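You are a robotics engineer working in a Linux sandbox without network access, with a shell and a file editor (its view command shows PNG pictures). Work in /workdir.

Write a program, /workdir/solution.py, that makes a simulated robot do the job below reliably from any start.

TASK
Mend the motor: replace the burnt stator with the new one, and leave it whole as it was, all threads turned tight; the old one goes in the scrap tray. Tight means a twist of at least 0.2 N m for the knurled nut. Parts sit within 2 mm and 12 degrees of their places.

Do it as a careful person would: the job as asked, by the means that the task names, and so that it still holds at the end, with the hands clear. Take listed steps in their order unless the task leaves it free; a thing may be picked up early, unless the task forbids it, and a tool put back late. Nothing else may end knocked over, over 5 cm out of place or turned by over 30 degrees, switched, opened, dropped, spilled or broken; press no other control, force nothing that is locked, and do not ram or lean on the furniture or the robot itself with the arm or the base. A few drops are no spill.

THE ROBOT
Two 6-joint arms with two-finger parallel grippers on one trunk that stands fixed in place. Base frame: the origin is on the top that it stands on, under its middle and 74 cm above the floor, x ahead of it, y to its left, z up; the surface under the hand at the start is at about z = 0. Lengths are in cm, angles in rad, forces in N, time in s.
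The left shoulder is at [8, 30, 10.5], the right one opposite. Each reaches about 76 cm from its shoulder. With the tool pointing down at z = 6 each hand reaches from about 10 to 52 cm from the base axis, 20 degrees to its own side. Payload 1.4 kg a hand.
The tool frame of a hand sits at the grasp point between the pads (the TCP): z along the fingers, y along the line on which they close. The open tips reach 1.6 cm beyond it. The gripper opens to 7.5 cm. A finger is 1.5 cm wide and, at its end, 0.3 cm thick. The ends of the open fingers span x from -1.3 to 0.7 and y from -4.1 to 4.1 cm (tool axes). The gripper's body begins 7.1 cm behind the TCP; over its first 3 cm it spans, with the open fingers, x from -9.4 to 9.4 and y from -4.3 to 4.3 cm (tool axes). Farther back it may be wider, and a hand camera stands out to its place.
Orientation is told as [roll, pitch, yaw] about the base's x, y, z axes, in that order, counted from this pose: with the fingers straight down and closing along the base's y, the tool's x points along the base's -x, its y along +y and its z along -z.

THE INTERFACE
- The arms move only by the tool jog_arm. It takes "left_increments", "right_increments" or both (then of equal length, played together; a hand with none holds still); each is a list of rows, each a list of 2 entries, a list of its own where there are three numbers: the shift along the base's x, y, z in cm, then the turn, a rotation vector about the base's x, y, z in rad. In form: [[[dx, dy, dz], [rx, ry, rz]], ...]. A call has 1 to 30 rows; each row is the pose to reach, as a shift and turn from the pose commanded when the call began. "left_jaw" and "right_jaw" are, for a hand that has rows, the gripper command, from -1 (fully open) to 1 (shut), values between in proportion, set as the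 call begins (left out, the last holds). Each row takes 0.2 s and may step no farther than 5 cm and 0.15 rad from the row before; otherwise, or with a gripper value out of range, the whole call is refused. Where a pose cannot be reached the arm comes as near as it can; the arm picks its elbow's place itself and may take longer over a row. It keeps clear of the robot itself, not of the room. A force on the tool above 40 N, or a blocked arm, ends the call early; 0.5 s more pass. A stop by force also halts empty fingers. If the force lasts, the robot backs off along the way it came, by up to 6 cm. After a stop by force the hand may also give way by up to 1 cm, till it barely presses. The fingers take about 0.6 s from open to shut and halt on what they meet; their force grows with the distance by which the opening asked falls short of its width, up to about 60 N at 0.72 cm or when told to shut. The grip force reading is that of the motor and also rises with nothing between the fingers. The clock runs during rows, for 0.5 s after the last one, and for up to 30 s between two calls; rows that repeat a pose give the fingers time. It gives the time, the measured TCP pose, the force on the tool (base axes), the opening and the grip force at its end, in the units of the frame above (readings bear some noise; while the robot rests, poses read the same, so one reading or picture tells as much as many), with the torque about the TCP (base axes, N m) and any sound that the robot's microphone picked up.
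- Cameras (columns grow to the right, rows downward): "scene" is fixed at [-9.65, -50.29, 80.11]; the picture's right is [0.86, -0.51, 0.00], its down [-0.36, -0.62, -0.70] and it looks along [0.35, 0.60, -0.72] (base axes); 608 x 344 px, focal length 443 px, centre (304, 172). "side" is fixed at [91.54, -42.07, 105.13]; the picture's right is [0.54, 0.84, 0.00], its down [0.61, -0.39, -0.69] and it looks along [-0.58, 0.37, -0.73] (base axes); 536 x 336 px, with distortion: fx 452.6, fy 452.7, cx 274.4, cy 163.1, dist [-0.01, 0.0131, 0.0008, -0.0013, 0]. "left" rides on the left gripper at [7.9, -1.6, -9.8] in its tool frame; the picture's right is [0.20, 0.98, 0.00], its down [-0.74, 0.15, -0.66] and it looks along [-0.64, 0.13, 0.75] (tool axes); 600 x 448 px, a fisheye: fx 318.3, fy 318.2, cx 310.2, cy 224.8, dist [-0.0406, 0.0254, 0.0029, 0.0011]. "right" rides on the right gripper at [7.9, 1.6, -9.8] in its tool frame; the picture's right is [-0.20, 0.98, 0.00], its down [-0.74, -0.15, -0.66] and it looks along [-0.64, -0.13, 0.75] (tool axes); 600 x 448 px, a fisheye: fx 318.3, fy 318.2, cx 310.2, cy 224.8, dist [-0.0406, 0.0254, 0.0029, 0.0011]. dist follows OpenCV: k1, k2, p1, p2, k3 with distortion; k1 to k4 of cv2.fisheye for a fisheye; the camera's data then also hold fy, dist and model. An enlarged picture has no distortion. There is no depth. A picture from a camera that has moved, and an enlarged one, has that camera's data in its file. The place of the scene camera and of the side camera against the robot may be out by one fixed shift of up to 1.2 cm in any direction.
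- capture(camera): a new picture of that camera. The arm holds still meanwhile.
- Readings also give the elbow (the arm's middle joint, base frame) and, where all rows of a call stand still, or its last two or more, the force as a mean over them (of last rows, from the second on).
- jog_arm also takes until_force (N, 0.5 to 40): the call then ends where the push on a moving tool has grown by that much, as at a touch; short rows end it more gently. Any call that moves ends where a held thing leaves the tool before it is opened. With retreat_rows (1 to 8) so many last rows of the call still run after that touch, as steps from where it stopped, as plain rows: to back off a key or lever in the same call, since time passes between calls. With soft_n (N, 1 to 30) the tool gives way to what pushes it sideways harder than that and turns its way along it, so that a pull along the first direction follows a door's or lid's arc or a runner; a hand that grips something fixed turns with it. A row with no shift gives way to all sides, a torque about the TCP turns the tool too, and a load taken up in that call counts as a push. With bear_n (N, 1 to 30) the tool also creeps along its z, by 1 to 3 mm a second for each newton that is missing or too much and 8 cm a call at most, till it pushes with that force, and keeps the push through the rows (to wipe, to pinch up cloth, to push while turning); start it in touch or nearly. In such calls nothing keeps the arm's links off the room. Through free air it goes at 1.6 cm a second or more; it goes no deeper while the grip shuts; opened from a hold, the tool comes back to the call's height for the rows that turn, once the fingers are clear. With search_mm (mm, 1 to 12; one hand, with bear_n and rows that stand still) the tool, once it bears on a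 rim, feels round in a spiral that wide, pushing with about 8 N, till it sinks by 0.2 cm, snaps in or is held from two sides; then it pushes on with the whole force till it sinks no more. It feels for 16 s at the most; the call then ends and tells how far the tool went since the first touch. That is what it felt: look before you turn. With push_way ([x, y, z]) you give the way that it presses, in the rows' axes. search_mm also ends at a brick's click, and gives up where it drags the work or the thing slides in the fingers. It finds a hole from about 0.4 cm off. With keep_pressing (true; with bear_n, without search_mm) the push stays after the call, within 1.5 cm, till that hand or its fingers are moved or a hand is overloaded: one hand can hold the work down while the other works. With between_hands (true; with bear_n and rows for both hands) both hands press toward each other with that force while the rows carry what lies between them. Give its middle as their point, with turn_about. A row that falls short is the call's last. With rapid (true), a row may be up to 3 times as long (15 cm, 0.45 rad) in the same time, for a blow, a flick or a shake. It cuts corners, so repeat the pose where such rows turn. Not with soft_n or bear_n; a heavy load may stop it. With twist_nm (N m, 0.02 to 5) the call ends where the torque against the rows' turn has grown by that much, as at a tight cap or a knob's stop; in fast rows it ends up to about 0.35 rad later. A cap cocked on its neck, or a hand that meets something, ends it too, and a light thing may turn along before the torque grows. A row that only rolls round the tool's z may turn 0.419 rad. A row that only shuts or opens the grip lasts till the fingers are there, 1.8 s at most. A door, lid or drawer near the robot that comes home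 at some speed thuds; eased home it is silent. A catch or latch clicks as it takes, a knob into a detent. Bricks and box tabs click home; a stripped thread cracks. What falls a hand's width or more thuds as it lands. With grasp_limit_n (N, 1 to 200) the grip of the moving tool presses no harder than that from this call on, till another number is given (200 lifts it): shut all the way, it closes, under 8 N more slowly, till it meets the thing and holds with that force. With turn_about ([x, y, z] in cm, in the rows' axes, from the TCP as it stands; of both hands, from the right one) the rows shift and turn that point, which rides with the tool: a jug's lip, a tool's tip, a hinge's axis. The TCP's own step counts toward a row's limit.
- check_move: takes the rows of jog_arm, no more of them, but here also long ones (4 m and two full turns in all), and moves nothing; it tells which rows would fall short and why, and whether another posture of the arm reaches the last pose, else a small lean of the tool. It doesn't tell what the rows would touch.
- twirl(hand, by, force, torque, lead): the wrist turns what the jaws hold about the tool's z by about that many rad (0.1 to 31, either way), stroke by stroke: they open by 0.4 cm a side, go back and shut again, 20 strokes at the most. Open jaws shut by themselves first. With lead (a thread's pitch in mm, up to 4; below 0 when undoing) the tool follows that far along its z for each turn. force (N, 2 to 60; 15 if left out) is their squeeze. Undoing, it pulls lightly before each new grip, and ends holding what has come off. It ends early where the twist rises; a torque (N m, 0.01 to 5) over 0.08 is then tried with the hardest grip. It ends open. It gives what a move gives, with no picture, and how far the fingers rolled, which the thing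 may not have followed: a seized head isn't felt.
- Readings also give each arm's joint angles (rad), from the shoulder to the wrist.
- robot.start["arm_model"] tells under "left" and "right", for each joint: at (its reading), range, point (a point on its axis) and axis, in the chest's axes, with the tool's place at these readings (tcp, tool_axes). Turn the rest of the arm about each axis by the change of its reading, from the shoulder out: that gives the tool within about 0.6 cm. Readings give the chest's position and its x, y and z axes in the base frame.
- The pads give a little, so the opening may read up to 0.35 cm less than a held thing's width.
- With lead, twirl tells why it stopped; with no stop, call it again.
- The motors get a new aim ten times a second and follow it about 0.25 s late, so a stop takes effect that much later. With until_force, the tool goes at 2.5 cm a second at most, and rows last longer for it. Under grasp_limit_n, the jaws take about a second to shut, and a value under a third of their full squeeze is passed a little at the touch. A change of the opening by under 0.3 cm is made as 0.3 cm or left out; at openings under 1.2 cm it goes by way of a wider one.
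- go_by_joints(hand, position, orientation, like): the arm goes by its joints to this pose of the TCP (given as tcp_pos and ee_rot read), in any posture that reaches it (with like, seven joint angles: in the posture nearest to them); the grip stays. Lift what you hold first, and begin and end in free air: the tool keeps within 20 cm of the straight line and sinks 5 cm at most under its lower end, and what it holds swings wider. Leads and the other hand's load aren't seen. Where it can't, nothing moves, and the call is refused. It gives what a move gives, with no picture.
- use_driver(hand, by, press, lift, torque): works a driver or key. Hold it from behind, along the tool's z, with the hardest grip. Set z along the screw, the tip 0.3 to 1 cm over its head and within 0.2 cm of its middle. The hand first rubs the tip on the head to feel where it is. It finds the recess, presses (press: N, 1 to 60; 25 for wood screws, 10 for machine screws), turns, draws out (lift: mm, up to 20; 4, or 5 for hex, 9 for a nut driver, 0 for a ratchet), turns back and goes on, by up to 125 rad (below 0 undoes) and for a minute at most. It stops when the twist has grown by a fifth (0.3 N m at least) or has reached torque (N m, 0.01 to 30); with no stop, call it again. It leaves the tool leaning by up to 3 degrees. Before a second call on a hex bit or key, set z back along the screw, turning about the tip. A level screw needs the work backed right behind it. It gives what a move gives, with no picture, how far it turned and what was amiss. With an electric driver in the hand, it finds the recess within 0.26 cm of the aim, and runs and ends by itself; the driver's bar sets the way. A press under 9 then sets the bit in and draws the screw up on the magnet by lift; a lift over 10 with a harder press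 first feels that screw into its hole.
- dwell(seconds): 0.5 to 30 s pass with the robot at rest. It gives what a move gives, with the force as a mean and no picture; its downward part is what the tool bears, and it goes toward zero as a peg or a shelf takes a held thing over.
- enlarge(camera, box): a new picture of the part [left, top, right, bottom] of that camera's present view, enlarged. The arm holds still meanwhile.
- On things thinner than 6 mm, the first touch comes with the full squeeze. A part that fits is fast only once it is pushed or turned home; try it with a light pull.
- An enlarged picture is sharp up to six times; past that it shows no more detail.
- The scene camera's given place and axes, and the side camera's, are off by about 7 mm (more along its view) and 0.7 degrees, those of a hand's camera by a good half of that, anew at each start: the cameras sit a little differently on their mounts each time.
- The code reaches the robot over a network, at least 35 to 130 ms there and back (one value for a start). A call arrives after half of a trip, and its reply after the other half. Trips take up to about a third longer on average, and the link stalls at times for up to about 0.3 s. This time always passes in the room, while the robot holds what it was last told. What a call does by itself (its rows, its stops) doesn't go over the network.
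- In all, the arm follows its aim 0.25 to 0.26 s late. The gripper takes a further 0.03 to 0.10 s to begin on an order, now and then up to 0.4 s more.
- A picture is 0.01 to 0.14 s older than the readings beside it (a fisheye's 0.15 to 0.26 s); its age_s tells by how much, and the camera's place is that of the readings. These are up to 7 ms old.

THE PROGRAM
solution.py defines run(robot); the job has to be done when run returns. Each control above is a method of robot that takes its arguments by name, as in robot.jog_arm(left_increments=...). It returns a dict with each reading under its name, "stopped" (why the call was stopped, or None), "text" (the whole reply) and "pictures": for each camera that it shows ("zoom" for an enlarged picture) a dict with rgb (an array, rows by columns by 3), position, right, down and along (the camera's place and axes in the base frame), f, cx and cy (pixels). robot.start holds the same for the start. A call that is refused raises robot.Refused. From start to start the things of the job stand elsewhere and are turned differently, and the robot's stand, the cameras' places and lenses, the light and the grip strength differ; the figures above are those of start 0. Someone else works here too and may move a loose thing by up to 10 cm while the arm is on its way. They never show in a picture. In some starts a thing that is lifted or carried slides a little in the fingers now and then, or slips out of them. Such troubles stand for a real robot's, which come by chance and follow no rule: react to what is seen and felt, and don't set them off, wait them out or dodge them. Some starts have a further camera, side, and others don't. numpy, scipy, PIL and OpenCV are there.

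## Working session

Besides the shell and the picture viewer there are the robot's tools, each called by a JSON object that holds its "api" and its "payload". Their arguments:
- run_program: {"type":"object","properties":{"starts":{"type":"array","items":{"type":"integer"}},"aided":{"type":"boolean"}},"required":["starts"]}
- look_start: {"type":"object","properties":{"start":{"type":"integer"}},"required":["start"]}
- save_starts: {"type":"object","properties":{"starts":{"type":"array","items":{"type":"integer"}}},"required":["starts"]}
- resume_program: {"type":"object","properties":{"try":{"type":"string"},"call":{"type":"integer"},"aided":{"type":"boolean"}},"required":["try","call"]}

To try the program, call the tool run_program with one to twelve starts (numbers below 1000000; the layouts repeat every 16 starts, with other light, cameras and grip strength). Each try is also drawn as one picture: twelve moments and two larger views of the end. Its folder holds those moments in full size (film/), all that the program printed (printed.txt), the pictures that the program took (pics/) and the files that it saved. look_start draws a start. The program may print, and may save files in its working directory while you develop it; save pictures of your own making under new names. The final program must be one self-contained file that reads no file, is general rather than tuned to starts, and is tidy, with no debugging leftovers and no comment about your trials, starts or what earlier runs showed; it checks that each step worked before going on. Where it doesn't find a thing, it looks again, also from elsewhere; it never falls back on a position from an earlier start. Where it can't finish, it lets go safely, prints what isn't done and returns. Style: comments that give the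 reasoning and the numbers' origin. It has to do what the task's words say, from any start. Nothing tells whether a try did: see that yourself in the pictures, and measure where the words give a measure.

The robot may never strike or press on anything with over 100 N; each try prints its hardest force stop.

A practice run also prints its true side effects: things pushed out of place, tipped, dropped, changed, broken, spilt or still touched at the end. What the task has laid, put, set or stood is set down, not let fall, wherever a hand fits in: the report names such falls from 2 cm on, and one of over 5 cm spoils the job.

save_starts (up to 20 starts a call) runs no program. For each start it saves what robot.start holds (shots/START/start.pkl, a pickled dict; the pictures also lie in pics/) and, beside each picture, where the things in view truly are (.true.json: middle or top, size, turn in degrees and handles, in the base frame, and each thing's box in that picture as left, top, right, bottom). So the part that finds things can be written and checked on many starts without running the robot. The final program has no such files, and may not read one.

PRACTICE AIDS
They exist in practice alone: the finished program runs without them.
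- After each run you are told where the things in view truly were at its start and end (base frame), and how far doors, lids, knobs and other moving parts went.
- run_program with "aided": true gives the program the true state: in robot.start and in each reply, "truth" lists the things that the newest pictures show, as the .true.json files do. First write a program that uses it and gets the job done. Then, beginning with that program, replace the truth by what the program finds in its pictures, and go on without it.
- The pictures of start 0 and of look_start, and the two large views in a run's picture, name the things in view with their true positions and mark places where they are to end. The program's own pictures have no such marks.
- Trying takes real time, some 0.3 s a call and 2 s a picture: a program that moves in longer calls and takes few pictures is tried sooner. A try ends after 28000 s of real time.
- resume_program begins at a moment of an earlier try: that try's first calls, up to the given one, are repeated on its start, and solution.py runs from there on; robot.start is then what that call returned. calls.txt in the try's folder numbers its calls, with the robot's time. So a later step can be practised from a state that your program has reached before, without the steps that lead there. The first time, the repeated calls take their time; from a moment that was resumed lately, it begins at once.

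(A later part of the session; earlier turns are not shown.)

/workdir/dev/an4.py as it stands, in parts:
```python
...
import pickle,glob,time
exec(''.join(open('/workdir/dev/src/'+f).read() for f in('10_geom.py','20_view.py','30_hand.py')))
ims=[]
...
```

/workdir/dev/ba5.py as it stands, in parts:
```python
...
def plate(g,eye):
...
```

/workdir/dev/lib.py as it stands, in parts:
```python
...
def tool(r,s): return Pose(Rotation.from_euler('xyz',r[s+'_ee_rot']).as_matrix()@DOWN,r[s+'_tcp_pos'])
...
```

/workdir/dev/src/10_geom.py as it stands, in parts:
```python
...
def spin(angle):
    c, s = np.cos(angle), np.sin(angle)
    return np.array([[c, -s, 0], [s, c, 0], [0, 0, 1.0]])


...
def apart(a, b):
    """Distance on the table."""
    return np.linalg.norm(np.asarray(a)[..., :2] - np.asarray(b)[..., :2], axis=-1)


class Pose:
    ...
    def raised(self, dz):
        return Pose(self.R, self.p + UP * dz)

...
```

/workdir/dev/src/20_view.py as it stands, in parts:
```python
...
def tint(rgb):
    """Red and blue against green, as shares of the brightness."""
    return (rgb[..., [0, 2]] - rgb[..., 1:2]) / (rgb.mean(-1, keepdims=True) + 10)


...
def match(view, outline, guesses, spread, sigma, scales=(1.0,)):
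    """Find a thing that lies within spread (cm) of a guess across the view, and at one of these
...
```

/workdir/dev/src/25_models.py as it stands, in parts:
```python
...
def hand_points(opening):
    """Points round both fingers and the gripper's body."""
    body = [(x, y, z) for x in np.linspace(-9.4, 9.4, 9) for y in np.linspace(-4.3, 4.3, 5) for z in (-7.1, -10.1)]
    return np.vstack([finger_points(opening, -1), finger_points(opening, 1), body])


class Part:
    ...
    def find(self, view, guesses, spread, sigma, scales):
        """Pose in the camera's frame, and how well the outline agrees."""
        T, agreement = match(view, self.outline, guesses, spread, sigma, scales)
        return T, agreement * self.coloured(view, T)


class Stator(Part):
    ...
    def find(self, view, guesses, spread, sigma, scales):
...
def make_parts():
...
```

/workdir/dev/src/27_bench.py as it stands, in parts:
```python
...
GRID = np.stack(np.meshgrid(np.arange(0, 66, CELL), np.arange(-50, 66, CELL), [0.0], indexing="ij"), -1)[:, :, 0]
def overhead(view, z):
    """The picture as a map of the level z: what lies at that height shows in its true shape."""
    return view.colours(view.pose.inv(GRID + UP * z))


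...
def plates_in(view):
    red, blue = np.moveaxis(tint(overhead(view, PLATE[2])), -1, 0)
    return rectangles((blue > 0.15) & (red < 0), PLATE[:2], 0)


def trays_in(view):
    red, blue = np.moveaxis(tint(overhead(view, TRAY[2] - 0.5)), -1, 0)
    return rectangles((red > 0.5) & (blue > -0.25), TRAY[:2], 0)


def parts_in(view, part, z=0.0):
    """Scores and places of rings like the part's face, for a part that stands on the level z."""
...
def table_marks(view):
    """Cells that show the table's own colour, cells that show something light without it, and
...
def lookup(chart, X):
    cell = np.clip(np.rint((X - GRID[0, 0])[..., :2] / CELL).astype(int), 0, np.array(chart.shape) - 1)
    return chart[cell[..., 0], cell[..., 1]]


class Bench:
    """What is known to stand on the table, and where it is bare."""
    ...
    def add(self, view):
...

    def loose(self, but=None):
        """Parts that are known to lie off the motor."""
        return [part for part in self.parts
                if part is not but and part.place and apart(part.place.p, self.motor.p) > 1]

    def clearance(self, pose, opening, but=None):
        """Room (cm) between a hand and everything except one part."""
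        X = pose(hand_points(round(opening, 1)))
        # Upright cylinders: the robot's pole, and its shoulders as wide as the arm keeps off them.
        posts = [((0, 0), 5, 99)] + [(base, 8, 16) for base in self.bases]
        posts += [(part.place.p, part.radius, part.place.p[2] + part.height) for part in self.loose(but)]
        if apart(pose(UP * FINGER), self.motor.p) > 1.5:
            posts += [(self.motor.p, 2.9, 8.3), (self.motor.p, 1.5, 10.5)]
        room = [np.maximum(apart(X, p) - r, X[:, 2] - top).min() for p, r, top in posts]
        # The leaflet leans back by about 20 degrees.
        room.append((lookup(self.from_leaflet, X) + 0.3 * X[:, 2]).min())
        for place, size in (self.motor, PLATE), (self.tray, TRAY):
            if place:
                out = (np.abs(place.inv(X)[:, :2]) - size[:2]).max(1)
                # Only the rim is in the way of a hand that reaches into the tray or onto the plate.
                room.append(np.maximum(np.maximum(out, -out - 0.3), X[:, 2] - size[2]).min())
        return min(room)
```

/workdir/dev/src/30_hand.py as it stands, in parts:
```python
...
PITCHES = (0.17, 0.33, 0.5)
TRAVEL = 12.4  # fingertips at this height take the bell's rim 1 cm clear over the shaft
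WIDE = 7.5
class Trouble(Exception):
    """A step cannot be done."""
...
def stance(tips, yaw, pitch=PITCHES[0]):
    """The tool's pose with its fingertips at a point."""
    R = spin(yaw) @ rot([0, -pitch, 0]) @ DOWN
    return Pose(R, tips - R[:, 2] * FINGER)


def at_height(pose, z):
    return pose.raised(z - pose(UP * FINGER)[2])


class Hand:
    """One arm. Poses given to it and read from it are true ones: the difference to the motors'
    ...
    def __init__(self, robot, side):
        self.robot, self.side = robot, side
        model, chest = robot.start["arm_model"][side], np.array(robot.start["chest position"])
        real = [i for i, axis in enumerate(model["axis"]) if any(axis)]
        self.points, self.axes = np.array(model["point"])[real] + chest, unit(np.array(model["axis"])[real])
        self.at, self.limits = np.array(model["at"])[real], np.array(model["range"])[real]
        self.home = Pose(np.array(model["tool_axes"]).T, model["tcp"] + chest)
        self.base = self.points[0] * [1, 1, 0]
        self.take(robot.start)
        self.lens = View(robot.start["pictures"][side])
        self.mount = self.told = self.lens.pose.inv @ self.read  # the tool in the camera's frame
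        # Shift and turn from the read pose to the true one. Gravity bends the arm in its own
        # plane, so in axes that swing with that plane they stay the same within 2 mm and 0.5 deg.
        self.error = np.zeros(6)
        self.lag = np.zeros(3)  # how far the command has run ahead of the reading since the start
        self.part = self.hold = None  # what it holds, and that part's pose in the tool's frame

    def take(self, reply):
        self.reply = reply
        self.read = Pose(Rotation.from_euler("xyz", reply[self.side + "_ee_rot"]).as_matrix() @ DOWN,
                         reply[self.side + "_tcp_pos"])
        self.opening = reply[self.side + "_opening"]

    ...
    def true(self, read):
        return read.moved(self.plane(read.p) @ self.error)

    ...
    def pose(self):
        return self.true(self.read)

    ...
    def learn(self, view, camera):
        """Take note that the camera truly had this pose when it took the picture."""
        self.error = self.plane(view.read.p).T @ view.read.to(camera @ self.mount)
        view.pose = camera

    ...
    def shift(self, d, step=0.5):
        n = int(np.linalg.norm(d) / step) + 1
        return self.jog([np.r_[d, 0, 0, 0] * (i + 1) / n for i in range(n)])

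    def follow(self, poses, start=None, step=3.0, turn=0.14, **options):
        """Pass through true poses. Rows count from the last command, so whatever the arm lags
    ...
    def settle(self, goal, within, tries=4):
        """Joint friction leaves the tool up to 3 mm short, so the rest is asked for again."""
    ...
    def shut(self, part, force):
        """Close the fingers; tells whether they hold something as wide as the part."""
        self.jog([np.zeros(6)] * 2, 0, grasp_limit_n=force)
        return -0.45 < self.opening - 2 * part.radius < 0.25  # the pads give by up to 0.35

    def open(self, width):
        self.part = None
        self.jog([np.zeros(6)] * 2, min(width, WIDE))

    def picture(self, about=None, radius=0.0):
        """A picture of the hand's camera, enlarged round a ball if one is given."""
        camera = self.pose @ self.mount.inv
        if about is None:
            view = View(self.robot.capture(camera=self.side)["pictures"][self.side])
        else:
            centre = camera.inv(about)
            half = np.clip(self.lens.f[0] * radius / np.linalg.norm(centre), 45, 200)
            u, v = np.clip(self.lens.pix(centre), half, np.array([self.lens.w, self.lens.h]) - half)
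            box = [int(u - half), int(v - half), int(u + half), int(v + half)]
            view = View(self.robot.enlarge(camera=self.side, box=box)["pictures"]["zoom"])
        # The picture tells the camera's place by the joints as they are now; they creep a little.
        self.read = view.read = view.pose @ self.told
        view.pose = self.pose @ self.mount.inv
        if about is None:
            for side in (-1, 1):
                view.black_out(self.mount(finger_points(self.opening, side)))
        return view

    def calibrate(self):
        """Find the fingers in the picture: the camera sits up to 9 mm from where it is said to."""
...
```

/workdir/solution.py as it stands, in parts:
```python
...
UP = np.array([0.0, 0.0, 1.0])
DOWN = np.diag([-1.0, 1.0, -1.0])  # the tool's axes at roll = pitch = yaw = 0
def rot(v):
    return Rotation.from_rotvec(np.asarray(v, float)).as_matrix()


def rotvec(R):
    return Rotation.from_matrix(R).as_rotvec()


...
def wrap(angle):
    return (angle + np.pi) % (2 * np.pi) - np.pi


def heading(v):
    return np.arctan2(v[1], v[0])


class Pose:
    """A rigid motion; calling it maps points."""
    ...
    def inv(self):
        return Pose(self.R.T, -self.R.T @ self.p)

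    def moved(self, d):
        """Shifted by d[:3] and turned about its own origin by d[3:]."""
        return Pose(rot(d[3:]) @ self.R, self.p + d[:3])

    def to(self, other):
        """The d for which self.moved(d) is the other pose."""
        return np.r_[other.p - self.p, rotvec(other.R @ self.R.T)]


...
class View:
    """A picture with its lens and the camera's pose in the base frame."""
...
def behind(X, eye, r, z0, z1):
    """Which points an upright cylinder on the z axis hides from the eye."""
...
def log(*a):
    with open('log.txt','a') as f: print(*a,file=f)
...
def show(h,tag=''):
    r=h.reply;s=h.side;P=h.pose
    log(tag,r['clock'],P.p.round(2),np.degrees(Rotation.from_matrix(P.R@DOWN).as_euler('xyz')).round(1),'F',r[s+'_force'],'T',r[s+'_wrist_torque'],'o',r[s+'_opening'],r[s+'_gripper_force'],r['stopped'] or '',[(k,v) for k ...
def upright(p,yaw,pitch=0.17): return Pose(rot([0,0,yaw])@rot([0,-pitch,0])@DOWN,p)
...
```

```bash
cd /workdir/dev/src && python3 - <<'EOF'
s=open('30_hand.py').read()
s=s.replace('''        self.read = view.read = view.pose @ self.told
''','''        view.read = view.pose @ self.told
        self.read, self.lag = view.read, self.lag - (view.read.p - self.read.p)
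''')
s=s.replace('''            view = View(self.robot.capture(camera=self.side)["pictures"][self.side])
''','''            view = View(self.robot.capture(camera=self.side)["pictures"][self.side])
''')
open('30_hand.py','w').write(s)
s=open('27_bench.py').read()
i=s.index('    def loose(');
s=s[:i]+'''    def on_motor(self, place):
        return apart(place.p, self.motor.p) < 0.8

    def clearance(self, pose, opening, but=None):
        """Room (cm) between a hand and everything except one part."""
        X = pose(hand_points(round(opening, 1)))
        # Upright cylinders: the robot's pole, and its shoulders as wide as the arm keeps off them.
        posts = [((0, 0), 5, 99)] + [(base, 8, 16) for base in self.bases]
        straddling = apart(pose(UP * FINGER), self.motor.p) < 1.5
        posts += [(part.place.p, max(part.radius, 1.3), part.place.p[2] + part.height) for part in self.parts
                  if part is not but and part.place and not (straddling and self.on_motor(part.place))]
        if not straddling:
            # Flange and shaft; the shaft is taken as thick enough not to pass between the hand's points.
            posts += [(self.motor.p, 2.9, 3.9), (self.motor.p, 1.3, TIP)]
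        room = [np.maximum(apart(X, p) - r, X[:, 2] - top).min() for p, r, top in posts]
        # The leaflet leans back by about 20 degrees.
        room.append((lookup(self.from_leaflet, X) + 0.3 * X[:, 2]).min())
        for place, size in (self.motor, PLATE), (self.tray, TRAY):
            if place:
                out = (np.abs(place.inv(X)[:, :2]) - size[:2]).max(1)
                # Only the rim is in the way of a hand that reaches into the tray or onto the plate.
                room.append(np.maximum(np.maximum(out, -out - 0.3), X[:, 2] - size[2]).min())
        return min(room)

    def spots(self, part):
        """Places on a 2 cm grid with bare table for a part and the fingers round it."""
        X = GRID[::10, ::10].reshape(-1, 3)
        good = (lookup(self.free, X) > part.radius + 2.5) & (apart(X, self.motor.p) > 12)
        for other in self.parts:
            if other is not part and other.place:
                good &= apart(X, other.place.p) > part.radius + other.radius + 4
        if self.tray:
            good &= (np.abs(self.tray.inv(X)[:, :2]) - TRAY[:2]).max(1) > part.radius + 2.5
        return X[good]

    def cover(self, centre, radius):
        """Take note that something stands there."""
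        self.free = np.minimum(self.free, np.maximum(apart(GRID, centre) - radius, 0))
'''
open('27_bench.py','w').write(s)
EOF
cat > 40_look.py <<'EOF'


# ---- Getting about, and finding things ----

def about_one(reach, step):
    return 1 + np.arange(-round(reach / step), round(reach / step) + 1) * step


class Station:
    """Two hands at a bench: moves them clear of everything and finds things with their cameras."""

    def __init__(self, robot):
        self.left, self.right = self.hands = Hand(robot, "left"), Hand(robot, "right")
        self.nut, self.collar, self.bell, self.spacer, self.burnt, self.new = parts = make_parts()
        self.bench = Bench(parts, [hand.base for hand in self.hands])
        self.busy = None  # only one hand at a time leaves its first lookout

    def lookout(self, hand, index, yaw=None):
        """High poses near the arm's base, from its own side (0) to the middle of the table (3)."""
        bearing = (0.7 - 0.55 * index) * (1 if hand is self.left else -1)
        return stance(hand.polar(bearing, 22, 15.4), bearing if yaw is None else yaw, 0.1)

    def facing(self, hand, p, index):
        """A lookout with the hand turned towards a point."""
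        post = self.lookout(hand, index)
        return self.lookout(hand, index, post.yaw + np.clip(wrap(heading(p - post.p) - post.yaw), -1.3, 1.3))

    def nearest_lookouts(self, hand, p):
        return sorted(range(4), key=lambda index: apart(self.lookout(hand, index).p, p))

    def rest(self):
        if self.busy:
            self.travel(self.busy, self.lookout(self.busy, 0))
        self.busy = None

    def rise(self, hand):
        """Straight up to the travelling height; slowly, as a held part may be on the shaft."""
        top = at_height(hand.pose, TRAVEL)
        for _ in range(4):
            if hand.pose.p[2] > top.p[2] - 0.35:
                return
            hand.follow([top], step=0.6 if hand.part else 1.5)
        if hand.pose.p[2] < top.p[2] - 0.6:
            raise Trouble("the %s hand does not come up" % hand.side)

    def travel(self, hand, goal, opening=None):
        """Rise, and swing round the arm's base to above the goal."""
        if self.busy is not hand:
            self.rest()
        self.busy = hand
        self.rise(hand)
        goal = at_height(goal, max(TRAVEL, goal(UP * FINGER)[2]))

        def polar(pose):
            tips = pose(UP * FINGER)
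            return np.r_[hand.bearing(tips), apart(tips, hand.base), tips[2], wrap(pose.yaw - hand.bearing(tips)),
                         rotvec(spin(-pose.yaw) @ pose.R @ DOWN)]

        def posed(v):
            R = spin(v[0] + v[3]) @ rot(v[4:]) @ DOWN
            return Pose(R, hand.polar(*v[:3]) - R[:, 2] * FINGER)

        a, b = polar(hand.pose), polar(goal)
        # The leaflet is all that stands this high: the arm draws in as far as it takes to pass it.
        for radius in (99, 34, 30, 26, 22):
            corners = [a] + [np.r_[v[0], min(v[1], radius), v[2:]] for v in (a, b)] + [b]
            path = []
            for u, v in zip(corners, corners[1:]):
                d = np.abs(v - u)
                rows = int(np.ceil(max(np.hypot(d[0] * max(u[1], v[1]), d[1]) / 2.8, d[2] / 2.8,
                                       (d[0] + d[3] + d[4:].sum()) / 0.13)))
                path += map(posed, np.linspace(u, v, rows + 1)[1:])
            if not self.bench.motor or not path:
                break
            room = [self.bench.clearance(pose, hand.opening, hand.part) for pose in path]
            if min(room) > min(1.5, room[0], room[-1]) - 0.2:
                break
        stopped = hand.follow(path, opening=opening) if path else None
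        if stopped or hand.settle(goal, 0.5, 3) > 1.5:
            raise Trouble("the %s hand does not get to where it should: %s" % (hand.side, stopped))

    def survey(self, hand, indices):
        views = []
        for index in indices:
            self.travel(hand, self.lookout(hand, index), WIDE)
            if hand.mount is hand.told:
                hand.calibrate()
            views.append(hand.picture())
        if hand.mount is hand.told:
            raise Trouble("the %s camera does not show its fingers" % hand.side)
        return views

    def chart(self, hand, views):
        for view in views:
            view.pose = hand.true(view.read) @ hand.mount.inv
            self.bench.add(view)

    def motor_in(self, views):
        """Place the motor where the left arm's readings have it, and learn that arm's error."""
        hand, sightings = self.left, []
        turns = [quarter + d for quarter in (0, np.pi / 2) for d in np.arange(-0.12, 0.121, 0.04)]
        for view in views:
            view.pose = view.read @ hand.mount.inv
            for score, place in [c for c in plates_in(view) if apart(c[1].p, hand.base) < 46][:2]:
                T, agreement = match(view, motor_outline, [view.pose.inv @ place @ Pose(spin(t)) for t in turns],
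                                     2.0, (3, 0.15, 0.15), about_one(0.06, 0.03))
                note("motor?", place.p, score, agreement)  #D
                if agreement > 0.65:
                    sightings.append((score + agreement, view, T))
        if not sightings:
            return False
        sightings.sort(key=lambda s: -s[0])
        first = sightings[0][1].pose @ sightings[0][2]
        # The plate looks the same turned by half; its x axis is taken to point away from the robot.
        away = first.yaw + np.pi * (np.cos(first.yaw - heading(first.p)) < 0)
        pairs = []
        for _, view, T in sightings:
            seen = view.pose @ T
            if apart(seen.p, first.p) < 5 and abs(np.sin(seen.yaw - away)) < 0.15:
                pairs.append((view, (T @ Pose(spin(np.pi * (np.cos(seen.yaw - away) < 0)))).inv @ hand.mount))
        # The readings' places (good to 0.25 cm) and yaws (0.04 rad) both tell how the plate is turned.
        read = np.array([view.read.p for view, _ in pairs]) @ [1, 1j, 0]
        seen = np.array([tool.p for _, tool in pairs]) @ [1, 1j, 0]
        yaw = np.angle(np.vdot(seen - seen.mean(), read - read.mean()) / 0.25 ** 2
                       + sum(np.exp(1j * (view.read.yaw - tool.yaw)) for view, tool in pairs) / 0.04 ** 2)
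        middle = read.mean() - np.exp(1j * yaw) * seen.mean()
        self.bench.motor = Pose(spin(yaw), [middle.real, middle.imag, 0])
        hand.learn(pairs[0][0], self.bench.motor @ pairs[0][1] @ hand.mount.inv)
        note("motor", self.bench.motor.p, np.degrees(yaw), hand.error[:3], np.degrees(hand.error[3:]))  #D
        return True

    def sight(self, hand, first=False):
        """Learn the arm's present error from the motor's plate; good to about 0.3 mm from above it."""
        motor = self.bench.motor
        view = hand.picture(motor(UP * 3), 15) if apart(hand.pose.p, motor.p) > 16 else hand.picture()
        searches = [(0.8, [0], [1], (0.5, 0.02, 0.02)),
                    (2.0, [-0.03, 0, 0.03], about_one(0.04, 0.02), (1, 0.04, 0.04))]
        if first:
            searches = [(6.0, np.arange(-0.12, 0.121, 0.04), about_one(0.1, 0.025), (3, 0.12, 0.12))]
        for spread, turns, scales, sigma in searches:
            T, agreement = match(view, motor_outline if first else plate_outline,
                                 [view.pose.inv @ motor @ Pose(spin(t)) for t in turns], spread, sigma, scales)
            before = hand.pose  #D
            if agreement > 0.65:
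                hand.learn(view, motor @ T.inv)
            note("  sight", agreement, before.to(hand.pose)[:3], np.degrees(before.to(hand.pose)[3:]))  #D
            if agreement > 0.65:
                return True
        return False

    def look(self, hand, part, spread):
        """Measure a part that stands within spread (cm) of its place."""
        middle = part.place(UP * part.height / 2)
        view = hand.picture(middle, 1.4 * part.radius + spread + 0.3)
        guess = view.pose.inv @ part.place
        T, agreement = part.find(view, [guess], spread, (spread, 0.02, 0.2),
                                 about_one(min(0.7 * spread / np.linalg.norm(guess.p), 0.1), 0.012))
        seen = view.pose @ T
        note("  look", part.name, agreement, seen.p, np.degrees([seen.yaw, seen.lean]), truth(part))  #D
        if agreement > 0.55 and seen.lean < 0.12:
            part.place = seen.upright()
            return True
        return False

    def seek(self, part):
        """Find a part whose place is not known, or which is not there any more."""
        bench = self.bench
        last, part.place = part.place.p if part.place else bench.motor.p * [1, 0, 0], None
        note("SEEK", part.name)  #D
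        for between in (0, 0.5):
            for hand in sorted(self.hands, key=lambda hand: apart(hand.base, last) - 10 * (hand is self.left)):
                for index in self.nearest_lookouts(hand, last):
                    self.travel(hand, self.lookout(hand, index + between), WIDE)
                    view = hand.picture()
                    found = [(score, place) for z in (0, PLATE[2]) for score, place in parts_in(view, part, z)
                             if bench.could_stand(place)]
                    for _, place in sorted(found, key=lambda c: -c[0])[:3]:
                        part.place = Pose(spin(hand.bearing(place.p)), place.p)
                        if self.look(hand, part, 1.2):
                            return
                        part.place = None
        raise Trouble("the %s is not to be found" % part.name)

    def find_tray(self):
        """The best view of the whole tray from the lookouts, the nearest ones first."""
        last = self.bench.tray.p if self.bench.tray else self.bench.motor.p * [1, -1, 0]
        found = []
        for index in self.nearest_lookouts(self.right, last) + [1.5, 2.5]:
            self.travel(self.right, self.lookout(self.right, index))
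            found += trays_in(self.right.picture())
            score, place = max(found, key=lambda c: c[0], default=(0, None))
            note("tray", score, place and place.p, truth("scrap tray"))  #D
            if score > 0.8:
                break
        if score < 0.55:
            raise Trouble("the scrap tray is not to be found")
        self.bench.tray = place

    def get_bearings(self):
        """Find the motor, both arms' errors, the bare table, the new stator and the tray."""
        for hand in self.hands:
            # The hands begin beside the motor's top: first up, then back to the robot.
            hand.follow([hand.pose.moved(np.array([-1, 0, 3, 0, 0, 0])), self.lookout(hand, 0)], opening=WIDE)
        views = self.survey(self.left, range(4))
        if not self.motor_in(views):
            views += self.survey(self.left, (3.5, 2.5, 1.5, 0.5))
            if not self.motor_in(views):
                raise Trouble("the motor is not to be found")
        self.chart(self.left, views)
        motor = self.bench.motor
        for part in self.bench.parts:
            part.home = motor @ Pose(spin(np.pi), UP * part.seat)
            part.place = None if part is self.new else part.home
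        views = self.survey(self.right, range(4))
        for index in (3, 2, 3.5, 1):
            self.travel(self.right, self.facing(self.right, motor.p, index))
            if self.sight(self.right, first=True):
                break
        else:
            raise Trouble("the right hand does not see the motor")
        self.chart(self.right, views)
        self.find_tray()
        self.seek(self.new)
EOF
python3 - <<'EOF'
s=open('/workdir/dev/src/27_bench.py').read()
s=s.replace('''    def clearance(''','''    def could_stand(self, place):
        """Whether a place is on the table or the plate, off the leaflet and not another part's."""
        on_plate = (np.abs(self.motor.inv(place.p)[:2]) < PLATE[:2]).all()
        return (on_plate == (place.p[2] > 0.6) and lookup(self.from_leaflet, place.p) > 0
                and all(apart(place.p, part.place.p) > part.radius + 0.5 for part in self.parts if part.place))

    def clearance(''')
open('/workdir/dev/src/27_bench.py','w').write(s)
EOF
cat > 50_handle.py <<'EOF'


# ---- Picking up, carrying and setting down ----

# The hand is turned by so many twelfths against the part, which puts the pads on a stator's flats.
Grip = namedtuple("Grip", "hand twelfths pitch")
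SQUEEZE = 35  # N; all parts are of metal


def tool_pose(part, place, grip):
    # A fingertip is 1.2 cm wide: leaning more, its lower corner would touch what the part stands on.
    lift = 0.6 * (np.sin(grip.pitch) - np.sin(PITCHES[0]))
    return place @ stance(UP * (part.grip + lift), grip.twelfths * np.pi / 6, grip.pitch)


def all_grips(hands, pitches=PITCHES):
    return [Grip(hand, k, pitch) for hand in hands for k in range(12) for pitch in pitches]


def all_ways_round(p):
    return [Pose(spin(k * np.pi / 6), p) for k in range(12)]


def jaws_for(part):
    return min(2 * part.radius + 2, WIDE)


class Handler(Station):
    """Moves parts between the motor, the table and the tray."""

    def effort(self, part, place, grip):
        """How awkward it is to hold a part there, and straight above; infinite where it can't be done."""
        hand = grip.hand
        turn = wrap(place.yaw + grip.twelfths * np.pi / 6 - hand.bearing(place.p))
        radius = apart(place.p, hand.base)
        if abs(turn) > 1.85 or radius > 58:
            return np.inf
        slack = min(hand.slack(round(radius), z, round(turn * 8) / 8, grip.pitch)
                    for z in (round(place.p[2] + part.grip), TRAVEL))
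        room = self.bench.clearance(tool_pose(part, place, grip), jaws_for(part), part) if slack > 0.05 else 0
        if room < 0.5:
            return np.inf
        return (0.25 * turn ** 2 + 3 * (grip.pitch - PITCHES[0])
                + 4 * max(0, 0.25 - slack) + 0.6 * max(0, 2.5 - room))

    def motor_grips(self, part):
        """The grips with which a part can be put in its place, with their efforts."""
        efforts = {grip: self.effort(part, part.home, grip) for grip in all_grips([self.left], PITCHES[:1])}
        return {grip: effort for grip, effort in efforts.items() if effort < np.inf}

    def inspect(self, hand):
        """Measure how the held part sits in the fingers; it may have slid or swivelled."""
        part = hand.part
        view = hand.picture((hand.pose @ hand.hold)(UP * part.height / 2), 1.25 * part.radius + 0.9)
        for spread, swivels, reach in (0.4, [0], 0.02), (1.2, np.arange(-0.45, 0.46, 0.15), 0.08):
            pads = Pose(None, UP * 1.1)
            guesses = [hand.mount @ pads @ Pose(rot([0, s, 0])) @ pads.inv @ hand.hold for s in swivels]
            T, agreement = part.find(view, guesses, spread, (0.5, 0.06, 0.1), about_one(reach, 0.01))
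            d = hand.hold.to(hand.mount.inv @ T)  #D
            note("  inspect", part.name, agreement, d[:3], np.degrees(d[3:]), (view.pose @ T).p, truth(part))  #D
            if agreement > 0.6:
                hand.hold = hand.mount.inv @ T
                return True
        return False

    def well_held(self, hand, grip):
        if not self.inspect(hand):
            return False
        off = hand.hold.to(tool_pose(hand.part, Pose(), grip).inv)
        return np.linalg.norm(off[:3]) < 0.45 and np.linalg.norm(off[3:]) < 0.15

    def pick(self, part, grip):
        """Take a part and lift it; False if it does not stand as it was thought to."""
        hand, planned = grip.hand, part.place
        note("PICK", part.name, hand.side, grip[1:], planned.p)  #D
        self.travel(hand, tool_pose(part, planned, grip), jaws_for(part))
        if self.bench.on_motor(planned):
            self.sight(hand)
        # It is looked at from the travelling height, and again from just above it.
        for spread, above, within in (3.0, part.height - part.grip + 1.2, 0.25), (0.8, 0, 0.1):
            if not self.look(hand, part, spread):
                self.seek(part)
                return False
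            if apart(part.place.p, planned.p) > 1.5 or abs(wrap(part.place.yaw - planned.yaw)) > 0.2:
                return False
            goal = tool_pose(part, part.place, grip).raised(above)
            hand.follow([Pose(goal.R, np.r_[goal.p[:2], hand.pose.p[2]]), goal], step=1.5)
            hand.settle(goal, within)
        if not hand.shut(part, SQUEEZE):
            hand.open(jaws_for(part))
            return False
        hand.part, hand.hold, part.place = part, hand.pose.inv @ part.place, None
        self.rise(hand)
        return True

    def lower(self, hand, depth, press):
        """Go down by depth, unless the arm stays behind its command by press (cm; about 12 N each)
        before. Gives how far it has stayed behind."""
        free, floor = hand.lag[2], hand.pose.p[2] - depth
        while hand.pose.p[2] > floor + 0.05 and free - hand.lag[2] < press:
            if hand.shift(-UP * np.clip(hand.pose.p[2] - floor, 0.15, 0.6 * press)):
                break
        return free - hand.lag[2]

    def let_go(self, hand, pressed):
        """Take the push off, open, and note where the part stands."""
        part = hand.part
        hand.shift(UP * max(pressed - 0.15, 0))
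        part.place = (hand.pose @ hand.hold).upright()
        hand.open(jaws_for(part) - 0.4)
        hand.shift(UP * (part.height + 1.5), 1.0)

    def set_down(self, hand, place, fit_for_it):
        """Stand the held part at a place, if a last look from above finds that fit for it."""
        part = hand.part
        note("SET", part.name, hand.side, place.p)  #D
        self.travel(hand, place @ hand.hold.inv)
        view = hand.picture()
        if not fit_for_it(view, apart(GRID, place.p) < part.radius + 1):
            return False
        self.inspect(hand)
        # Away from the motor the arm's height is known to 5 mm; the last of the way is felt.
        goal = place @ hand.hold.inv
        hand.follow([goal.raised(2.2)], step=2.0)
        hand.follow([goal.raised(1.0)], step=0.6)
        pressed = self.lower(hand, hand.pose.p[2] - goal.p[2] + 1.2, 0.4)
        if hand.pose.p[2] > goal.p[2] + 0.6:
            pressed += self.lower(hand, hand.pose.p[2] - goal.p[2] + 1.2, 0.4)
        note("  down", hand.pose.p[2] - goal.p[2], pressed)  #D
        if pressed < 0.35 or hand.pose.p[2] > goal.p[2] + 0.9:
            return False
        self.let_go(hand, pressed)
        if not self.look(hand, part, 1.0):
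            self.seek(part)
        return True

    def park(self, grip, wanted):
        """Stand the held part on the table where it can be taken again with one of the wanted grips."""
        hand, bench = grip.hand, self.bench
        part, takers = hand.part, {g.hand for g in wanted}
        # Failing that, any grip of the same hand is a step forward.
        wanted = {g: wanted.get(g, 5) for g in all_grips(takers)}

        def bare(view, cells):
            return table_marks(view)[2][cells].mean() < 0.04

        for _ in range(6):
            spots = bench.spots(part)
            # Best near the motor and in the middle of the reach, but off the strip both hands share.
            costs = sum(((apart(spots, h.base) - 28) / 14) ** 2 for h in takers | {hand})
            costs += 0.04 * apart(spots, bench.motor.p) + 0.5 * (apart(spots, self.right.base) < 48)
            least, best = np.inf, None
            for i in np.argsort(costs):
                if costs[i] >= least:
                    break
                for place in all_ways_round(spots[i]):
                    cost = costs[i] + self.effort(part, place, grip)
                    for g, then in wanted.items():
                        if cost + then < least and cost + then + self.effort(part, place, g) < least:
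                            least, best = cost + then + self.effort(part, place, g), place
            if best is None:
                break
            if self.set_down(hand, best, bare):
                return
            bench.cover(best.p, 3)
        raise Trouble("there is no room for the " + part.name)

    def fetch(self, part, wanted):
        """Get a part into a hand with one of the wanted grips, by way of the table if need be."""
        for _ in range(8):
            efforts = {g: self.effort(part, part.place, g) + wanted.get(g, 5) for g in all_grips(self.hands)}
            grip = min(efforts, key=efforts.get)
            if efforts[grip] == np.inf:
                raise Trouble("the %s lies where no hand gets at it" % part.name)
            if self.pick(part, grip):
                if grip in wanted and self.well_held(grip.hand, grip):
                    return grip
                self.park(grip, wanted)
        raise Trouble("no good hold on the " + part.name)
EOF
cat > 60_job.py <<'EOF'


# ---- The job ----

LEAD = 0.125 / (2 * np.pi)  # cm that the nut travels for each rad
TWIST = 0.4  # N m: twice what is asked, as the torque is only reckoned from the motors


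class Job(Handler):

    def persist(self, step, part):
        """Do a step until it has worked; a part that slips out is looked for and taken up again."""
        for _ in range(6):
            try:
                if step(part):
                    return
            except Slipped as slip:
                note("SLIPPED", slip)  #D
                self.recover(part)
        raise Trouble("%s does not work out for the %s" % (step.__name__.replace("_", " "), part.name))

    def recover(self, part):
        hand = self.busy
        hand.open(jaws_for(part))
        self.rise(hand)
        if apart(part.place.p, self.bench.motor.p) < 2:
            self.sight(hand)
            part.place = part.home
            if self.look(hand, part, 1.5):
                return
        self.seek(part)

    def measure(self, hand):
        """Where the held part is."""
        if not (self.sight(hand) and self.inspect(hand)):
            note("MEASURE FAILED")  #D
        return hand.pose @ hand.hold

    def aim(self, hand, z):
        """Bring the held part down to the height z, centred and upright over the shaft."""
        home = hand.part.home
        for i in range(14):
            now = self.measure(hand)
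            note("  aim", z, now.p - home.p * [1, 1, 0], np.degrees(now.to(home)[3:]))  #D
            # The chamfers take up 0.2 cm; the longer it takes, the more of that is used.
            if now.p[2] < z + 0.2 and apart(now.p, home.p) < 0.05 + 0.007 * i and now.lean < 0.012 + 0.001 * i:
                return
            goal = Pose(home.R, np.r_[home.p[:2], z + 0.45 * max(now.p[2] - z - 0.1, 0)])
            hand.follow([goal @ hand.hold.inv], step=0.8)

    def slip_on(self, hand):
        """Lower the held part along the shaft; tells whether it has come to rest on its seat."""
        part = hand.part
        for gate in part.gates:
            for attempt in range(4):
                self.aim(hand, gate + 0.3)
                pressed = self.lower(hand, (hand.pose @ hand.hold).p[2] - gate + 0.6, 0.6 + 0.2 * attempt)
                note("  gate", gate, (hand.pose @ hand.hold).p[2], pressed)  #D
                if (hand.pose @ hand.hold).p[2] < gate - 0.45:
                    break
                hand.shift(UP * (pressed + 0.8))
            else:
                return False
        pressed = 0
        for _ in range(3):
            pressed += self.lower(hand, (hand.pose @ hand.hold).p[2] - part.seat + 1, 0.7)
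            z = self.measure(hand).p[2]
            note("  seat", z - part.seat, pressed)  #D
            if z < part.seat + 0.1:
                self.let_go(hand, pressed)
                return True
        hand.shift(UP * pressed)
        return False

    def seated(self, part):
        """Look whether a part is in its place: within 1.2 mm in height and, if keyed, 8 degrees."""
        hand = self.left
        part.place = part.home
        self.sight(hand)
        if not self.look(hand, part, 1.0):
            self.seek(part)
            return False
        note("SEATED?", part.name, part.place.p - part.home.p, np.degrees(wrap(part.place.yaw - part.home.yaw)))  #D
        return abs(part.place.p[2] - part.seat) < 0.12 and abs(wrap(part.place.yaw - part.home.yaw)) < 0.14

    def take_off(self, part):
        if self.bench.on_motor(part.place):
            wanted = self.motor_grips(part)
            grip = self.fetch(part, wanted)
            self.park(grip, self.tray_grips() if part is self.burnt else wanted)
        return not self.bench.on_motor(part.place)

    def put_on(self, part):
        wanted = self.motor_grips(part)
        grip = self.fetch(part, wanted)
        note("PUT ON", part.name)  #D
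        self.travel(self.left, part.home @ self.left.hold.inv)
        if not self.slip_on(self.left):
            self.park(grip, wanted)
            return False
        return self.seated(part)

    def find_key(self):
        """The burnt stator's dot shows on which of the plate's sides the key is."""
        hand, motor = self.left, self.bench.motor
        for turn in (0, 0.7, -0.7):
            self.travel(hand, stance(motor.p, hand.bearing(motor.p) + turn), WIDE)
            self.sight(hand)
            if self.look(hand, self.burnt, 1.0):
                quarters = round(wrap(self.burnt.place.yaw - motor.yaw) / (np.pi / 2))
                self.burnt.home = self.new.home = motor @ Pose(spin(quarters * np.pi / 2), UP * self.new.seat)
                return
        raise Trouble("the burnt stator is not to be seen")

    def tray_places(self):
        floor = [self.bench.tray([x, y, 0.4]) for x, y in ((0, 0), (2, 0), (-2, 0), (0, 1.3), (0, -1.3))]
        return [(0.3 * apart(p, floor[0]), place) for p in floor for place in all_ways_round(p)]

    def tray_grips(self):
        """It may stand any way round in the tray, so only the hand and its lean matter."""
        efforts = {(hand, pitch): min(cost + self.effort(self.burnt, place, Grip(hand, 0, pitch))
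                                      for cost, place in self.tray_places())
                   for hand in [self.right] for pitch in PITCHES}
        grips = {g: efforts[g.hand, g.pitch] for g in all_grips([self.right]) if efforts[g.hand, g.pitch] < np.inf}
        if not grips:
            raise Trouble("the scrap tray is out of reach")
        return grips

    def throw_out(self, part):
        def red(view, cells):
            image = overhead(view, 0.4)
            seen = cells & (image.mean(2) > 0)
            return seen.any() and (tint(image)[seen][:, 0] > 0.3).mean() > 0.9

        grip = self.fetch(part, self.tray_grips())
        for _ in range(3):
            self.find_tray()
            cost, place = min(((cost + self.effort(part, place, grip), place) for cost, place in self.tray_places()),
                              key=lambda c: c[0])
            if cost == np.inf:
                break
            if self.set_down(grip.hand, place, red):
                view = grip.hand.picture()
                rim = np.abs(apart(GRID, part.place.p) - part.radius - 0.6) < 0.3
                note("IN TRAY", (tint(overhead(view, 0.4))[rim][:, 0] > 0.3).mean())  #D
                return (np.abs(self.bench.tray.inv(part.place.p)[:2]) < TRAY[:2] - 1).all()
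        self.park(grip, self.tray_grips())
        return False

    def swing(self):
        """Half of the widest stroke that the wrist can make round the nut."""
        radius = round(apart(self.bench.motor.p, self.left.base))
        for half in (1.625, 1.5, 1.25, 1.0):
            if all(self.left.slack(radius, z, s * half, PITCHES[0]) > 0.06 for s in (-1, 1) for z in (9, TRAVEL)):
                return half
        return 0.75

    def turn_nut(self, angle, **options):
        """Swing the hand round the shaft, following the thread."""
        hand, axis = self.left, Pose(None, self.bench.motor.p)
        return hand.follow([axis @ Pose(spin(a), UP * LEAD * a) @ axis.inv @ hand.pose
                            for a in np.linspace(0, angle, int(abs(angle) / 0.135) + 2)[1:]], **options)

    def grip_nut(self, end):
        """Shut the fingers on the nut, with the hand at one end (1 or -1) of its stroke."""
        hand, nut, motor = self.left, self.nut, self.bench.motor
        yaw = hand.bearing(motor.p) + end * self.swing()
        goal = stance(motor(UP * (nut.place.p[2] + nut.grip)), yaw)
        if apart(hand.pose(UP * FINGER), motor.p) > 0.8 or self.busy is not hand:
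            self.travel(hand, goal, jaws_for(nut))
        else:
            back = wrap(yaw - hand.bearing(motor.p)) - wrap(hand.pose.yaw - hand.bearing(motor.p))
            tips = motor(UP * hand.pose(UP * FINGER)[2])
            hand.follow([stance(tips, yaw - a) for a in np.linspace(back, 0, int(abs(back) / 0.135) + 2)[1:]])
        self.sight(hand)
        if not self.look(hand, nut, 0.8):
            return False
        goal = stance(motor(UP * (nut.place.p[2] + nut.grip)), yaw)
        hand.settle(goal, 0.12)
        if not hand.shut(nut, 45):
            hand.open(jaws_for(nut))
            return False
        nut.place = Pose(spin(yaw), motor(UP * nut.place.p[2]))
        hand.hold = hand.pose.inv @ nut.place
        return True

    def nut_comes_away(self):
        """Pull lightly: on its thread the nut gives under 1 mm, a free one comes along."""
        hand = self.left
        z = hand.pose.p[2]
        hand.shift(UP * 0.8, 0.3)
        if 0.15 < hand.pose.p[2] - z < 0.45:
            hand.shift(UP * 0.4, 0.3)
            hand.shift(-UP * 0.4 * (hand.pose.p[2] - z < 0.45))
        note("  pull", hand.pose.p[2] - z)  #D
        if hand.pose.p[2] - z > 0.45:
            return True
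        hand.shift(-UP * 0.8, 0.3)
        return False

    def unscrew(self, nut):
        hand = self.left
        # It takes about six turns.
        for _ in range(int(45 / self.swing())):
            if not self.bench.on_motor(nut.place):
                return True
            if not self.grip_nut(-1):
                self.recover(nut)
                continue
            self.turn_nut(2 * self.swing())
            if self.nut_comes_away():
                # Put back the way it came off, it meets the thread's start at once.
                nut.home = Pose(spin(hand.pose.yaw), nut.home.p)
                hand.part, hand.hold, nut.place = nut, hand.pose.inv @ (hand.pose @ hand.hold).upright(), None
                self.rise(hand)
                grip = Grip(hand, 0, PITCHES[0])
                self.park(grip, {grip: 0})
                return True
            hand.open(jaws_for(nut))
        return False

    def start_nut(self, nut):
        """Set the nut on the shaft's tip and turn it until the thread holds it."""
        hand, grip = self.left, Grip(self.left, 0, PITCHES[0])
        nut.home = Pose(spin(hand.bearing(nut.home.p) + self.swing()), nut.home.p)
        self.fetch(nut, {grip: 0})
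        note("START NUT")  #D
        for _ in range(3):
            self.travel(hand, nut.home @ hand.hold.inv)
            self.aim(hand, TIP + 0.3)
            pressed = self.lower(hand, 1.2, 0.4)
            note("  rests", self.measure(hand).p, pressed)  #D
            for _ in range(4):
                self.turn_nut(-self.swing() / 2, twist_nm=TWIST)
                note("  turned", self.measure(hand).p)  #D
            hand.shift(UP * pressed)
            if not self.nut_comes_away():
                nut.place = (hand.pose @ hand.hold).upright()
                hand.open(jaws_for(nut))
                return True
        self.park(grip, {grip: 0})
        return False

    def tighten(self, nut):
        hand = self.left
        for _ in range(int(45 / self.swing())):
            if not self.grip_nut(1):
                return False
            stopped = self.turn_nut(-2 * self.swing(), twist_nm=TWIST)
            twist = self.left.robot.dwell(seconds=0.5)[hand.side + "_wrist_torque"][2]
            note("TWIST", stopped, twist, nut.place.p[2])  #D
            hand.open(jaws_for(nut))
            if stopped and nut.place.p[2] < nut.seat + 0.15:
                return True
        return False

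    def steps(self):
        """What has to be done, in its order."""
        nut, collar, bell, spacer, burnt, new = self.bench.parts
        yield "find the things", self.get_bearings
        yield "unscrew the nut", lambda: self.persist(self.unscrew, nut)
        for part in collar, bell, spacer:
            yield "take off the " + part.name, lambda part=part: self.persist(self.take_off, part)
        yield "find the key", self.find_key
        yield "take off the burnt stator", lambda: self.persist(self.take_off, burnt)
        yield "put the burnt stator in the tray", lambda: self.persist(self.throw_out, burnt)
        for part in new, spacer, bell, collar:
            yield "put on the " + part.name, lambda part=part: self.persist(self.put_on, part)
        yield "start the nut", lambda: self.persist(self.start_nut, nut)
        yield "tighten the nut", lambda: self.persist(self.tighten, nut)

    def stand_back(self):
        """Put down what is still held, and take the hands away."""
        hand = self.busy
        if hand and hand.part:
            grip = Grip(hand, round(-hand.hold.yaw / (np.pi / 6)) % 12, PITCHES[0])
            self.park(grip, {grip: 0})
        elif hand:
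            hand.open(max(hand.opening, 5))
        self.rest()


def run(robot):
    robot = Spy(robot)  #D
    job = Job(robot)
    steps = list(job.steps())
    steps = dev_steps(job, steps)  #D
    try:
        while steps:
            note("STEP", steps[0][0])  #D
            steps[0][1]()
            steps.pop(0)
            dev_save(job, len(steps))  #D
    except (Trouble, robot.Refused) as trouble:
        print("Stopped: %s. Not done: %s." % (trouble, "; ".join(name for name, _ in steps)))
    try:
        job.stand_back()
    except (Trouble, robot.Refused) as trouble:
        print("The hands are not clear: %s." % trouble)
EOF
cat > ../dbg2.py <<'EOF'


import pickle as _pk, time as _time, os as _os
np.set_printoptions(suppress=True,linewidth=200,precision=2)
_S={'truth':[],'calls':0,'clock':0,'pic':0}
def note(*a):
    with open('log.txt','a') as f: print(f"[{_S['calls']} {_S['clock']:.0f}s]",*[f'{x:.2f}' if isinstance(x,float) else x for x in a],file=f)
def truth(part):
    name=getattr(part,'name',part)
    for t in _S['truth']:
        if name in t['name'] and 'centre' in t: return f"| true {t['centre'][:2]} z{t['centre'][2]-getattr(part,'height',0)/2:.2f} y{t['yaw']} t{t['tilt']}"
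    return ''
def jog_note(h,rows,o):
    r=h.reply;s=h.side;P=h.pose
    extra=[(k,v) for k,v in r.items() if not k.startswith(('left_','right_','chest')) and k not in('clock','stopped','text','pictures','truth')]
    note('      jog',s[0],len(rows),np.array(rows[-1][:3]),'tips',P(UP*FINGER),'yaw',round(np.degrees(P.yaw)),'lag',h.lag,'F',r[s+'_force'],'T',r[s+'_wrist_torque'],'o',r[s+'_opening'],r['stopped'] or '',extra or '')
class Spy:
    def __init__(self,robot): self.robot=robot;self.start=robot.start;self.Refused=robot.Refused
    def __getattr__(self,name):
        def call(**k):
            r=getattr(self.robot,name)(**k);_S['calls']+=1;_S['clock']=r.get('clock',_S['clock'])
            if r.get('pictures'): _S['truth']=r.get('truth',[])
            return r
        return call
def _state(job):
    H=[{k:(v if k!='part' else v and v.name) for k,v in vars(h).items() if k in('mount','told','error','lag','hold','part','points','axes','at','limits','home','base')} for h in job.hands]
    b=job.bench;pose=lambda P:P and (P.R,P.p)
    for h in H:
        for k in('mount','told','hold','home'): h[k]=pose(h[k])
    return dict(H=H,busy=job.busy and job.busy.side,parts=[(pose(p.place),pose(p.home)) for p in b.parts],motor=pose(b.motor),tray=pose(b.tray),calls=_S['calls'],
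        maps={k:getattr(b,k).astype(np.float16 if k in('free','from_leaflet') else bool) for k in('bare','white','free','from_leaflet')},lens=_S.get('lens'))
def dev_save(job,left):
    import zlib
    open(f'state{left}.pk','wb').write(zlib.compress(_pk.dumps(_state(job))));note('SAVED',left)
RESUME=None
def dev_steps(job,steps):
    if not RESUME: return steps
    import zlib,base64
    left,blob=RESUME;s=_pk.loads(zlib.decompress(base64.b85decode(blob)));pose=lambda t:t and Pose(*t);b=job.bench
    for h,d in zip(job.hands,s['H']):
        for k,v in d.items(): setattr(h,k,pose(v) if k in('mount','told','hold','home') else v)
    job.busy={'left':job.left,'right':job.right}.get(s['busy']);b.motor,b.tray=pose(s['motor']),pose(s['tray'])
    for p,(a,c) in zip(b.parts,s['parts']): p.place,p.home=pose(a),pose(c)
    for k,v in s['maps'].items(): setattr(b,k,v.astype(np.float32) if v.dtype!=bool else v)
    _S['calls']=s['calls']
    return steps[len(steps)-left:]
EOF
cat > ../build.py <<'EOF'
"""build.py dev [run_dir left] | final"""
import sys,glob,re,base64,py_compile
src=''.join(open(f).read() for f in sorted(glob.glob('/workdir/dev/src/*.py')))
if sys.argv[1]=='final':
    src=''.join(l for l in src.splitlines(True) if not l.rstrip().endswith('#D'))
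else:
    src+=open('/workdir/dev/dbg2.py').read()
    if len(sys.argv)>2:
        import zlib,pickle
        blob=open(f'/workdir/runs/{sys.argv[2]}/state{sys.argv[3]}.pk','rb').read()
        src+=f'\nRESUME=({int(sys.argv[3])},{base64.b85encode(blob)!r})\n'
        src=src.replace("        self.take(robot.start)\n","        robot.start.setdefault('pictures',{})\n        self.take(robot.start)\n")
        print('resume at call',pickle.loads(zlib.decompress(blob))['calls'])
open('/workdir/solution.py','w').write(src);py_compile.compile('/workdir/solution.py',doraise=True);print(len(src.splitlines()),'lines')
EOF
cd /workdir && python3 dev/build.py dev && python3 -m pyflakes solution.py 2>&1 | head
```

```text
1523 lines
python3.13: No module named pyflakes
```

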